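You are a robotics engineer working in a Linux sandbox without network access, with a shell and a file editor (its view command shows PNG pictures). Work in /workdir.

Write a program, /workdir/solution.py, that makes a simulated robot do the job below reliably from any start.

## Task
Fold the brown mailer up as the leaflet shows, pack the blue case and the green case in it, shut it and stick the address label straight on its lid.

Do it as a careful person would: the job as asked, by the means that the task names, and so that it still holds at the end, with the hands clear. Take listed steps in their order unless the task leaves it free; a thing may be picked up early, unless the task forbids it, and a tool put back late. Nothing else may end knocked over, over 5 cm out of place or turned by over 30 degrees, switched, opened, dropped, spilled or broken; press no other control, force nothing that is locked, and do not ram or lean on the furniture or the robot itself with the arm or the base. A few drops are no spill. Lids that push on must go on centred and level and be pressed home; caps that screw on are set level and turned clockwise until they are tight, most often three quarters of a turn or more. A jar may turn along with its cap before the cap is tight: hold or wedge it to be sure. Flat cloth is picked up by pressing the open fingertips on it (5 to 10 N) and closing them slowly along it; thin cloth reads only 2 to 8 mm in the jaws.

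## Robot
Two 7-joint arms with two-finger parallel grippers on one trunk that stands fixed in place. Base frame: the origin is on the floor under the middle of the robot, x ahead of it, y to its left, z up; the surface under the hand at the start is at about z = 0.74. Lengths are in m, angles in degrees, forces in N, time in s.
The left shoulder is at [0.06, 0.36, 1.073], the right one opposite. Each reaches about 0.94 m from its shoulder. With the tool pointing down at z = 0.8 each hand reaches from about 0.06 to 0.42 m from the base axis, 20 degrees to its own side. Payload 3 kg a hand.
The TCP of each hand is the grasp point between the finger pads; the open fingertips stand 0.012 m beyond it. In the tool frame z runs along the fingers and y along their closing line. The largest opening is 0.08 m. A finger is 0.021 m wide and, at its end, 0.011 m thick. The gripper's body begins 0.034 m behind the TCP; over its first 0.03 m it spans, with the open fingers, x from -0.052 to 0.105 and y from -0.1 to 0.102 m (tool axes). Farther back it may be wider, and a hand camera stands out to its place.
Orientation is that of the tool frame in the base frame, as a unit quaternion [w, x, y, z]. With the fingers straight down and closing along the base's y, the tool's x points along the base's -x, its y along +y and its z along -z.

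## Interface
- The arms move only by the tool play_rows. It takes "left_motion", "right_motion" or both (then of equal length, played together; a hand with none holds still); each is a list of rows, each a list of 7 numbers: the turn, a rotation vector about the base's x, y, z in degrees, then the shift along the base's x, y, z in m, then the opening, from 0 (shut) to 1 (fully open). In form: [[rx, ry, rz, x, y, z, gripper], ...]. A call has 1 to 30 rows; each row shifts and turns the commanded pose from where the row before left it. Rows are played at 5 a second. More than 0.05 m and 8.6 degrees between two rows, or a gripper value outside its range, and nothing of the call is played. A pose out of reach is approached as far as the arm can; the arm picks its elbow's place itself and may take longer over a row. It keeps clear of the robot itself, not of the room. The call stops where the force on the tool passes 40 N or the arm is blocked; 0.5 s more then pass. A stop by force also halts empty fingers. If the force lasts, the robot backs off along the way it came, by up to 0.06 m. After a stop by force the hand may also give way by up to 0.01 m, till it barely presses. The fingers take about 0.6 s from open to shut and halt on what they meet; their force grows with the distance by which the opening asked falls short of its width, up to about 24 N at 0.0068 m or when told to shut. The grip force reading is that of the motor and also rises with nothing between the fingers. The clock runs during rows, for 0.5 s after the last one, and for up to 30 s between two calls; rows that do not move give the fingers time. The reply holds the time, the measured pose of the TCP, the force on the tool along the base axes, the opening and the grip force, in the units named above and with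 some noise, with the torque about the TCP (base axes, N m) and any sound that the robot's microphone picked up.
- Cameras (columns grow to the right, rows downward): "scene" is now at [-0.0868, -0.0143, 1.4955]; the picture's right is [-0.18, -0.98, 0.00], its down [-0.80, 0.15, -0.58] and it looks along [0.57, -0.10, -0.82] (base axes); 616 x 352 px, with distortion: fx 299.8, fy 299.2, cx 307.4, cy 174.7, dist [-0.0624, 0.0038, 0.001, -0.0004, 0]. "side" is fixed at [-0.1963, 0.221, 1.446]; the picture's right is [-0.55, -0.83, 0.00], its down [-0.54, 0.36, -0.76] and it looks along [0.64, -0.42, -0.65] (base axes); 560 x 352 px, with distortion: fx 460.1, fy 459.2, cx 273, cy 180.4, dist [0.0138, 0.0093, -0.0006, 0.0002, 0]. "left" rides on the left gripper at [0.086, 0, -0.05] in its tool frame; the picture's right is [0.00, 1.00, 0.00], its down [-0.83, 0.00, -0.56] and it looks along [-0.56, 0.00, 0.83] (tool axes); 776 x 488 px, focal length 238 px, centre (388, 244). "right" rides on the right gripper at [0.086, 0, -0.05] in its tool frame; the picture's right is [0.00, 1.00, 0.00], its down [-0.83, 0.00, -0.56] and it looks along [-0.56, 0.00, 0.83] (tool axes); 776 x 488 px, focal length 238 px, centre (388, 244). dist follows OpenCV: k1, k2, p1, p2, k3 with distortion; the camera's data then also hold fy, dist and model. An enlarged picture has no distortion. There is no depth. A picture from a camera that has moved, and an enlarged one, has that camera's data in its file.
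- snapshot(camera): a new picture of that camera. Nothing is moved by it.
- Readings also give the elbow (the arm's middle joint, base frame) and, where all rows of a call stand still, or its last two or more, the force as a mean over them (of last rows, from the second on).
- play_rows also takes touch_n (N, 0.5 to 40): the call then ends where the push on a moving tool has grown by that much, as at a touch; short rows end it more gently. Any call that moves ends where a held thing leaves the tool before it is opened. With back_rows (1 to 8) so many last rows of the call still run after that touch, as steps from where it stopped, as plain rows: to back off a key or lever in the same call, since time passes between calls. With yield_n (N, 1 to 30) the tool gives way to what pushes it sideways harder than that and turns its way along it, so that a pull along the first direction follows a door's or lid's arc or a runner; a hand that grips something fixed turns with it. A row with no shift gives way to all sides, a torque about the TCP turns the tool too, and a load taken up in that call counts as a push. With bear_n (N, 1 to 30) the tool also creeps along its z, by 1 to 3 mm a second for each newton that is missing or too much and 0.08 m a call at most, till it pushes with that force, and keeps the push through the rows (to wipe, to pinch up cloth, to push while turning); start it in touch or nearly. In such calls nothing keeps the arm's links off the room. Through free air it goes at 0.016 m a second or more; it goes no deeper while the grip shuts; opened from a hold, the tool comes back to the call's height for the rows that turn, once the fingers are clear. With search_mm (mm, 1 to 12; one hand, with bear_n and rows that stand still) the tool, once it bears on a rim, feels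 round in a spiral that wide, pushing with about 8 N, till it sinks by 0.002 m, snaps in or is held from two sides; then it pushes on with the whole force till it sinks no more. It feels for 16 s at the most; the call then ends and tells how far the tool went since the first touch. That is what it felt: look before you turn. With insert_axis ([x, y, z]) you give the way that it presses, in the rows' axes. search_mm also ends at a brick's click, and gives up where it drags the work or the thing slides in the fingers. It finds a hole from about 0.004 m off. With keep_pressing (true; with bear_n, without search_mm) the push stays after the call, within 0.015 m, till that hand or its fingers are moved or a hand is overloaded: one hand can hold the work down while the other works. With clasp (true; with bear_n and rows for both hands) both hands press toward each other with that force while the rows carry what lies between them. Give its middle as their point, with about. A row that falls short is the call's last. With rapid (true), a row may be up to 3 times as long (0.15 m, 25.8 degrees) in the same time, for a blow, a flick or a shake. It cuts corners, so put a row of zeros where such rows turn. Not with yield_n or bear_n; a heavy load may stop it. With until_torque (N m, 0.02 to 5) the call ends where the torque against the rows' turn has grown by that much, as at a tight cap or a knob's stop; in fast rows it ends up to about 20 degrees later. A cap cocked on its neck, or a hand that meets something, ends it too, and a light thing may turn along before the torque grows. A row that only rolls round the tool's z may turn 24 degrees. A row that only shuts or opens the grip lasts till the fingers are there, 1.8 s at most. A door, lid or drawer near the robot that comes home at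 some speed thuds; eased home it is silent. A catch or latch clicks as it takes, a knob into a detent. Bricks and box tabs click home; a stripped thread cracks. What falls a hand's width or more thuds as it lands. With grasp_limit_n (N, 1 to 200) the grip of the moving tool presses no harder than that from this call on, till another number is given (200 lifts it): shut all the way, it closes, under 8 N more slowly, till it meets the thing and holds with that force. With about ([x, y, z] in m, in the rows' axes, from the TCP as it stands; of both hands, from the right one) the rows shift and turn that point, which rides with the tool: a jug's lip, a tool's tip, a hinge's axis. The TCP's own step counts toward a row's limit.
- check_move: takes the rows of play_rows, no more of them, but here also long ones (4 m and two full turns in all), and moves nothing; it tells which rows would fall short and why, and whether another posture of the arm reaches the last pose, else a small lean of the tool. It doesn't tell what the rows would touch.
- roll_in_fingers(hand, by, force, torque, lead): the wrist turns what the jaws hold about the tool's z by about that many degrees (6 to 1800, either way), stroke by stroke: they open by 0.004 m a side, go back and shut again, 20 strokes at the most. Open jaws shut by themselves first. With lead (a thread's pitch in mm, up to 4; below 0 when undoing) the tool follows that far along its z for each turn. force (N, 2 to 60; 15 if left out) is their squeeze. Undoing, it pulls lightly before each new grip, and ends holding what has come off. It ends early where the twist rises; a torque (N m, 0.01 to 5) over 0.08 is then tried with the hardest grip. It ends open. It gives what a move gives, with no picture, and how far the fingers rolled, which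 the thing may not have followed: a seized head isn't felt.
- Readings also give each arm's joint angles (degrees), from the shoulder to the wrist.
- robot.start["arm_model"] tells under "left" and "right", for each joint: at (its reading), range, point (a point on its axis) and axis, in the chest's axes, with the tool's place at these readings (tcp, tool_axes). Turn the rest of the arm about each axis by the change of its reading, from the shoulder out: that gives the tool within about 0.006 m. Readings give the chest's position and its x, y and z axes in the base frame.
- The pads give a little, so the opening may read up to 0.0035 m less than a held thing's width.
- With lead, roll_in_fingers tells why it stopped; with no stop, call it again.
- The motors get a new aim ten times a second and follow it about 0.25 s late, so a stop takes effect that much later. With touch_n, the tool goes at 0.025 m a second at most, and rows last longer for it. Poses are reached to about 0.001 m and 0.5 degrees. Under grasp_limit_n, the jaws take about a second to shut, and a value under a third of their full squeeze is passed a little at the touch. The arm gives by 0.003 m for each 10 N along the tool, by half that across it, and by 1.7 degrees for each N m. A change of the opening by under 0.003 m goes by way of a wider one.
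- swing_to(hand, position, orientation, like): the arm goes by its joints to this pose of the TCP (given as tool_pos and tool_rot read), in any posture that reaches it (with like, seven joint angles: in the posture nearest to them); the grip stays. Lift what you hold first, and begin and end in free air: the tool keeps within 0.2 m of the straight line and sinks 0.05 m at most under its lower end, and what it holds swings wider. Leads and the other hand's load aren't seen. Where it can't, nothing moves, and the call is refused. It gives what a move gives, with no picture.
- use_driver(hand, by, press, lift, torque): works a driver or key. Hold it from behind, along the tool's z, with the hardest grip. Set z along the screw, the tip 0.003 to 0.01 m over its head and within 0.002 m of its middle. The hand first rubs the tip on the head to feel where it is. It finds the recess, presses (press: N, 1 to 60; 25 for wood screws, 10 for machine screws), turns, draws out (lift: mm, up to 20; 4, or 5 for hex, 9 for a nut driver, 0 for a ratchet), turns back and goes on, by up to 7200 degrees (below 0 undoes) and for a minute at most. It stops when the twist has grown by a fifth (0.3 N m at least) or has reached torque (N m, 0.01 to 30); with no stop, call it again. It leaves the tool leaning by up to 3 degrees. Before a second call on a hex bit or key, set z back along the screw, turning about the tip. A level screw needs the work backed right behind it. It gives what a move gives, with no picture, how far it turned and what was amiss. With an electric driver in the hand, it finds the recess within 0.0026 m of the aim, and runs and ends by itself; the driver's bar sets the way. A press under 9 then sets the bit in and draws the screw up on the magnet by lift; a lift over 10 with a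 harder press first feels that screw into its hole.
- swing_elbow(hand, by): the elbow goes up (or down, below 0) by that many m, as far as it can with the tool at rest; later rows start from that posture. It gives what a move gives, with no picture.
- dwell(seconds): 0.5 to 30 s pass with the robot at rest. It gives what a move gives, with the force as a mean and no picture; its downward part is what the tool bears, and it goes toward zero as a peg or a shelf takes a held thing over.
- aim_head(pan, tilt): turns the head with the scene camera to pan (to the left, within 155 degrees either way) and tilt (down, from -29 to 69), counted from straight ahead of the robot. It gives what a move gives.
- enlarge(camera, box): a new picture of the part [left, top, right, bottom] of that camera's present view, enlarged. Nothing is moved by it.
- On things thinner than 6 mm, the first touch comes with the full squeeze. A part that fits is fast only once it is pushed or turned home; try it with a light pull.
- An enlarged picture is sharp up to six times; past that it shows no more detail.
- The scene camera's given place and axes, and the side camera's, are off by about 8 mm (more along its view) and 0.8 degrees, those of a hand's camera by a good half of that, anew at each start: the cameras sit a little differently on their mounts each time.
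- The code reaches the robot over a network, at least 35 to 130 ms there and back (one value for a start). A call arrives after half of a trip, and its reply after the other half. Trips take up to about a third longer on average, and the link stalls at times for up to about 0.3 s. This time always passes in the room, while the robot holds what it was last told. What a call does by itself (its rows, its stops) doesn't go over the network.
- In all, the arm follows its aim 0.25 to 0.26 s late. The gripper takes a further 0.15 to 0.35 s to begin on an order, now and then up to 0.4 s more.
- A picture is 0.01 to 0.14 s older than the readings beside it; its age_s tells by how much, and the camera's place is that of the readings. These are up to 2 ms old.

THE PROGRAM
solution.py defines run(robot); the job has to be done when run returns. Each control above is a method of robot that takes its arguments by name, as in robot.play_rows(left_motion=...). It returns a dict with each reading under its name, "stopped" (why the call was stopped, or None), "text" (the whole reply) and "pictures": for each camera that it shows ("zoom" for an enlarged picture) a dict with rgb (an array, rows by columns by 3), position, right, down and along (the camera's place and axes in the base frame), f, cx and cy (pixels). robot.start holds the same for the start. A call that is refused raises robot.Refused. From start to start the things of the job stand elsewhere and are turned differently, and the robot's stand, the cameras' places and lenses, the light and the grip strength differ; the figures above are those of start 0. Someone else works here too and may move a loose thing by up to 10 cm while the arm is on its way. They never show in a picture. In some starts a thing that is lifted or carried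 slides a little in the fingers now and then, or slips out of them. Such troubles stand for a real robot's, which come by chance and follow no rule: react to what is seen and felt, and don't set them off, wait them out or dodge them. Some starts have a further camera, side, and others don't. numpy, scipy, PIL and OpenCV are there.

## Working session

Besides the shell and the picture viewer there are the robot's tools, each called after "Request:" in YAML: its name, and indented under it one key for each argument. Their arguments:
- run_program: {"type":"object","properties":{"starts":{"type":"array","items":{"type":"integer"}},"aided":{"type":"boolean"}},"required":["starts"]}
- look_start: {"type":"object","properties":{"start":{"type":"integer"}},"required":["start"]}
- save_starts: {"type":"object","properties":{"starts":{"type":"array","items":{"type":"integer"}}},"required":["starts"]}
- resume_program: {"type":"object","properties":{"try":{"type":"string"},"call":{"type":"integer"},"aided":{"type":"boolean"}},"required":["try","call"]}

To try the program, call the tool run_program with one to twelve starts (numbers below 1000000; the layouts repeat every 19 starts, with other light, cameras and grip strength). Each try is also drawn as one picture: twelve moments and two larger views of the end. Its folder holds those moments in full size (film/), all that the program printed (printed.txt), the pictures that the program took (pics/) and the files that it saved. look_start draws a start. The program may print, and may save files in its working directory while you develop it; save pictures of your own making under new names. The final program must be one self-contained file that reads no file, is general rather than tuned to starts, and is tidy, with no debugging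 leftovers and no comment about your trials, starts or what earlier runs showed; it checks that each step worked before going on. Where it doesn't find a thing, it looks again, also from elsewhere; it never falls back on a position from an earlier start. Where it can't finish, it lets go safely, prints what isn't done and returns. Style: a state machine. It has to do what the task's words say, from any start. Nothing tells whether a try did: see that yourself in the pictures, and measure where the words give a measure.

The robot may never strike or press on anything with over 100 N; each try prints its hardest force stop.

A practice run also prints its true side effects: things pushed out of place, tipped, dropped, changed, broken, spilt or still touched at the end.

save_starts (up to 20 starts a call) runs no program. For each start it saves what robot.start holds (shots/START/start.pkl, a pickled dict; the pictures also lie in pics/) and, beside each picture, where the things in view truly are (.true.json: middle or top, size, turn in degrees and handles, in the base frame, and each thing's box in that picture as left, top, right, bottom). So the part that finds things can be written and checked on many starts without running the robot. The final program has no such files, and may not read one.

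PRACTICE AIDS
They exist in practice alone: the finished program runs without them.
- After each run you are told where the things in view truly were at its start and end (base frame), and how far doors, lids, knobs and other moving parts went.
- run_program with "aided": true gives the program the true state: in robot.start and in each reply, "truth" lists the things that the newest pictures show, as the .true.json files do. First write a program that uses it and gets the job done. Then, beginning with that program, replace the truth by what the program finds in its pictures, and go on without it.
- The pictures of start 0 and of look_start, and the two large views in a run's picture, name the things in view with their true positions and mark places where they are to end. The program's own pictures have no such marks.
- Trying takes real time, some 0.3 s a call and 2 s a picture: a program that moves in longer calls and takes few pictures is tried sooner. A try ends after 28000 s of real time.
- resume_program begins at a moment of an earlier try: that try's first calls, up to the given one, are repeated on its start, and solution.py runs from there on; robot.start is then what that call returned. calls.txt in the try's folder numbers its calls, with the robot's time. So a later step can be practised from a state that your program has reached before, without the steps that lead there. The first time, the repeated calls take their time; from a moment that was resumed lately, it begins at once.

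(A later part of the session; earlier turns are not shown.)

```bash
cd /workdir; cat dev/kin.py; ls runs | tail -8; for d in runs/059*; do echo $d; cat $d/printed.txt | cut -c1-200; done
```

```text
class Arm:
    """Kinematics of one arm, used to choose postures with the elbow up, off the joints' limits and off the wall."""

    EASY = np.radians([0, 0, 15, 110, 0, 70, -45])
    WEIGHTS = vec(0.15, 0.1, 0.3, 0, 0.2, 0.1, 0.1)
    MARGINS = np.radians([25, 25, 25, 15, 25, 25, 25])
    WALL_MARGIN = 0.06

    def __init__(self, hand, model, reply):
        self.wall = -np.inf
        chest, axes = np.array(reply["chest position"]), np.array(reply["chest axes"]).T
        self.at = np.radians(model["at"])
        self.low, self.high = np.radians(model["range"]).T
        self.points = chest + np.array(model["point"]) @ axes.T
        self.axes = np.array([unit(axes @ axis) for axis in model["axis"]])
        self.tcp = chest + axes @ model["tcp"]
        self.tool = Rotation.from_matrix(axes @ np.array(model["tool_axes"]).T).as_matrix()
        self.cover(1 if hand == "right" else -1)

    def cover(self, side):
        """Covers the arm with balls; each is moved by the joints before its link."""
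        points, axes = self.points, self.axes
        wrist = points[5] - axes[5] * ((points[5] - points[4]) @ axes[5])
        forearm = axes[4] * np.sign(axes[4] @ (wrist - points[3]))
        bulge = axes[5] * side

        def tool(*at):
            return self.tcp + self.tool @ at

        rods = [(2, points[1], points[2], 0.06), (3, points[3] - 0.06 * axes[3], points[3] + 0.06 * axes[3], 0.06),
                (4, wrist - 0.33 * forearm, wrist - 0.2 * forearm, 0.06), (5, wrist - 0.2 * forearm + 0.07 * bulge, wrist + 0.085 * bulge, 0.045),
                (5, wrist + 0.06 * bulge, wrist, 0.052), (6, wrist, tool(0, 0, -0.21), 0.052), (7, tool(0, 0, -0.25), tool(0, 0, -0.13), 0.045),
                (7, tool(0, -0.078, -0.07), tool(0, 0.078, -0.07), 0.035), (7, tool(-0.038, 0, -0.065), tool(0.095, 0, -0.067), 0.02)]
        self.links = np.repeat([link for link, *_ in rods], 7)
        self.centres = np.vstack([np.linspace(a, b, 7) for _, a, b, _ in rods])
        self.radii = np.repeat([radius for *_, radius in rods], 7)

    def chain(self, q):
        """The tool's pose, the balls' centres, and the joints' points and axes at these angles."""
        turns, shifts = [np.eye(3)], [np.zeros(3)]
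        for point, step in zip(self.points, Rotation.from_rotvec(self.axes * (q - self.at)[:, None]).as_matrix()):
            shifts.append(shifts[-1] + turns[-1] @ (point - step @ point))
            turns.append(turns[-1] @ step)
        turns, shifts = np.array(turns), np.array(shifts)
        return (Pose(turns[7] @ self.tcp + shifts[7], turns[7] @ self.tool, 0),
                np.einsum("nij,nj->ni", turns[self.links], self.centres) + shifts[self.links],
                np.einsum("nij,nj->ni", turns[:7], self.points) + shifts[:7], np.einsum("nij,nj->ni", turns[:7], self.axes))

    def balls(self, q):
        return self.chain(q)[1]

    def discomfort(self, q, balls):
        """How far a posture is from the easy one, and how near to the joints' limits and to the wall."""
        return (self.WEIGHTS * (q - self.EASY), 3 * np.maximum(0, self.MARGINS - np.minimum(q - self.low, self.high - q)),
                15 * np.maximum(0, self.wall + self.WALL_MARGIN + self.radii - balls[:, 1]) * (self.links < 7))

    def strain(self, q):
        return np.sum(np.concatenate(self.discomfort(q, self.balls(q))) ** 2)

    def solve(self, pose, seed):
        """A comfortable posture near `seed` that reaches the pose, or None."""
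        moved = np.arange(7) < self.links[:, None]

        def residuals(q):
            tool, balls, _, _ = self.chain(q)
            return np.concatenate([(tool.p - pose.p) * 300, np.radians(turn_between(pose.R, tool.R)) * 60, [q[2] - seed[2]], *self.discomfort(q, balls)])

        def slopes(q):
            tool, balls, points, axes = self.chain(q)
            _, crowded, walled = self.discomfort(q, balls)
            sideways = np.cross(axes, balls[:, None] - points)[..., 1] * moved * (walled > 0)[:, None]
            return np.vstack([np.cross(axes, tool.p - points).T * 300, axes.T * 60, np.eye(7)[2], np.diag(self.WEIGHTS),
                              3 * np.diag((crowded > 0) * np.sign(2 * q - self.low - self.high)), -15 * sideways])

        fit = least_squares(residuals, np.clip(seed, self.low + 0.07, self.high - 0.07), slopes,
                            bounds=(self.low + 0.06, self.high - 0.06), max_nfev=40, ftol=1e-3)
        return fit.x if np.linalg.norm(fit.fun[:6]) < 0.5 else None

    def follow(self, q, path):
        """The postures on the way from pose to pose with the least motion, or None if the arm can't follow."""
        way = [q]
        for pose in path:
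            for _ in range(60):
                tool, _, points, axes = self.chain(way[-1])
                error = np.r_[pose.p - tool.p, np.radians(turn_between(tool.R, pose.R)) / 4]
                size = np.linalg.norm(error)
                if size < 2 * MM:
                    break
                slopes = np.vstack([np.cross(axes, tool.p - points).T, axes.T / 4])
                way.append(np.clip(way[-1] + np.linalg.pinv(slopes) @ error * min(1, 0.025 / size), self.low + 0.05, self.high - 0.05))
            else:
                return None
        return way

    def postures(self, path):
        """The postures in which to begin a path, each after the worst strain on the way, the best first."""
        found = []
        for key in {1, len(path) // 2, len(path) - 1} if len(path) > 1 else {0}:
            for elbow, twist, roll in ((0, 0, -140), (-10, 0, -45), (30, 0, -45), (0, 0, 60), (10, 110, -45), (10, -70, -140)):
                q = self.solve(path[key], np.radians([20, 20, elbow, 110, twist, 55, roll]))
                before = q is not None and self.follow(q, path[:key][::-1])
                after = before and self.follow(q, path[key + 1:])
                if after:
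                    found.append((max(self.strain(passed) for passed in before + after), before[-1]))
        return sorted(found, key=lambda posture: posture[0])

    def effort(self, path):
        return min((strain for strain, _ in self.postures(path)), default=np.inf)

    def wall_gap(self, q):
        return ((self.balls(q)[:, 1] - self.radii).min() - self.wall) / MM

    def gap(self, q, other, other_q):
        """The least distance to the other arm, in mm."""
        return (np.linalg.norm(self.balls(q)[:, None] - other.balls(other_q), axis=2) - self.radii[:, None] - other.radii).min() / MM
058_start0
058_start16
058_start6
058_start8
059_start0
059_start16
059_start6
059_start8
runs/059_start0
SURVEY t8 #7 @468 -281 6 
CLEAR t55 #55 @468 -281 6 
ARRANGE t176 #133 @358 2 -90 
FRONT_FLAP t226 #172 @364 0 -87 fw=36
TUCK_FLAP t274 #210 @358 2 -89 tuck=38
BACK_WALL t321 #243 @360 1 -89 bw=123 lid=5 lbe=-7 llw=5 rbe=-7
FRONT_WALL t399 #302 @452 -72 -91 fw=82 bw=74 lfe=-7 rfe=-7
RIGHT_EARS t420 #317 @476 -64 -83 rfe=15
Trouble folding the right ears in: the right front ear stands at only 15 degrees
RIGHT_EARS t496 #381 @430 -78 -92 rfe=90 rbe=13
Trouble folding the right ears in: the right back ear stands at only 13 degrees
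RIGHT_EARS t558 #433 @439 -75 -99 bw=80 rbe=94 rlw=4
RIGHT_FLAP t588 #454 @440 -75 -98 rwt=10 riw=22
RIGHT_WALL t633 #480 @440 -75 -98 
LEFT_EARS t703 #540 @444 -84 -93 bw=68 lfe=88 lbe=94 rbe=90 row=90 rwt=94 riw=85
LEFT_FLAP t734 #561 @445 -85 -93 bw=71
Trouble raising the left side: the side flap did not stay up
LEFT_FLAP t765 #584 @445 -85 -93 
Trouble raising the left side: the side flap did not stay up
LEFT_FLAP t796 #607 @444 -86 -93 
Trouble raising the left side: the side flap did not stay up
LEFT_FLAP t826 #630 @444 -86 -93 
Trouble raising the left side: the side flap did not stay up
Not done: raising the left side; rolling the left side in; packing the cases; folding the lid's left wing; folding the lid's right wing; creasing the tuck; shutting the lid; sticking the label on; pre
runs/059_start16
SURVEY t8 #7 @612 -153 -59 
CLEAR t53 #55 @612 -153 -59 
ARRANGE t111 #92 @487 -42 -90 
FRONT_FLAP t157 #130 @499 -44 -86 fw=33
TUCK_FLAP t203 #168 @494 -43 -87 tuck=37
BACK_WALL t249 #201 @496 -43 -87 bw=82 lid=6 lbe=-6 rbe=-6
FRONT_WALL t313 #248 @486 28 -89 fw=82 bw=70 lfe=-8 rfe=-8
RIGHT_EARS t333 #263 @509 37 -81 rfe=13
Trouble folding the right ears in: the right front ear stands at only 13 degrees
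RIGHT_EARS t409 #327 @468 34 -92 rfe=91 rbe=14
Trouble folding the right ears in: the right back ear stands at only 14 degrees
RIGHT_EARS t433 #346 @458 34 -96 bw=82 rbe=94 rlw=4
RIGHT_FLAP t462 #366 @459 34 -95 rwt=22 riw=11
RIGHT_WALL t529 #407 @460 34 -95 bw=69 low=6 rfe=86 rbe=90 row=68 rwt=44 riw=64
Trouble rolling the right side in: the tab did not click home
RIGHT_WALL t598 #452 @462 35 -94 rwt=34 riw=79
Trouble rolling the right side in: the tab did not click home
RIGHT_WALL t669 #496 @463 35 -94 
Trouble rolling the right side in: the tab did not click home
RIGHT_WALL t739 #537 @463 34 -94 row=52
LEFT_EARS t830 #610 @487 -44 -90 fw=72 lfe=94 lbe=94 rfe=91 row=91 rwt=94 riw=86
LEFT_FLAP t858 #630 @487 -45 -90 llw=7
Trouble raising the left side: the side flap did not stay up
LEFT_FLAP t889 #653 @487 -45 -90 
Trouble raising the left side: the side flap did not stay up
LEFT_FLAP t921 #677 @487 -45 -90 
Trouble raising the left side: the side flap did not stay up
LEFT_FLAP t955 #702 @487 -46 -90 
Trouble raising the left side: the side flap did not stay up
Not done: raising the left side; rolling the left side in; packing the cases; folding the lid's left wing; folding the lid's right wing; creasing the tuck; shutting the lid; sticking the label on; pre
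runs/059_start6
SURVEY t8 #7 @631 -62 -117 
CLEAR t58 #55 @631 -62 -117 
ARRANGE t105 #90 @558 -84 -97 
FRONT_FLAP t154 #128 @565 -85 -96 fw=38
TUCK_FLAP t202 #165 @558 -83 -98 tuck=38
BACK_WALL t253 #198 @558 -84 -98 bw=82 lid=5 tuck=2 lbe=-7 rbe=-7
FRONT_WALL t321 #245 @562 13 -98 fw=81 bw=75 lfe=-7 rfe=-7
RIGHT_EARS t342 #260 @589 18 -89 rfe=18
Trouble folding the right ears in: the right front ear stands at only 18 degrees
RIGHT_EARS t432 #336 @534 5 -99 rfe=89 rbe=14
Trouble folding the right ears in: the right back ear stands at only 14 degrees
RIGHT_EARS t495 #388 @543 5 -106 bw=80 rbe=94 rlw=6
RIGHT_FLAP t526 #409 @544 5 -105 rwt=7 riw=27
RIGHT_WALL t594 #450 @546 5 -105 low=5 lwt=3 rbe=89 row=68 rwt=39 riw=70
Trouble rolling the right side in: the tab did not click home
RIGHT_WALL t661 #494 @549 10 -105 rfe=85 row=71 rwt=36 riw=82
Trouble rolling the right side in: the tab did not click home
RIGHT_WALL t729 #538 @550 7 -104 row=67
Trouble rolling the right side in: the tab did not click home
RIGHT_WALL t802 #582 @551 6 -104 
Trouble rolling the right side in: the tab did not click home
Not done: rolling the right side in; folding the left ears in; raising the left side; rolling the left side in; packing the cases; folding the lid's left wing; folding the lid's right wing; creasing t
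runs/059_start8
SURVEY t8 #7 @528 -121 -104 
CLEAR t54 #55 @528 -121 -104 
ARRANGE t89 #78 @464 -100 -89 
FRONT_FLAP t139 #116 @472 -100 -87 fw=36
TUCK_FLAP t184 #152 @466 -99 -89 
Trouble raising the tuck flap: the tuck flap stands at only -0 degrees
TUCK_FLAP t220 #176 @463 -99 -90 
Trouble raising the tuck flap: the tuck flap stands at only 0 degrees
TUCK_FLAP t255 #200 @460 -99 -91 
Trouble raising the tuck flap: the tuck flap stands at only -1 degrees
TUCK_FLAP t290 #224 @457 -99 -92 
Trouble raising the tuck flap: the tuck flap stands at only -0 degrees
Not done: raising the tuck flap; standing the back wall up; standing the front wall up; folding the right ears in; raising the right side; rolling the right side in; folding the left ears in; raising 
```

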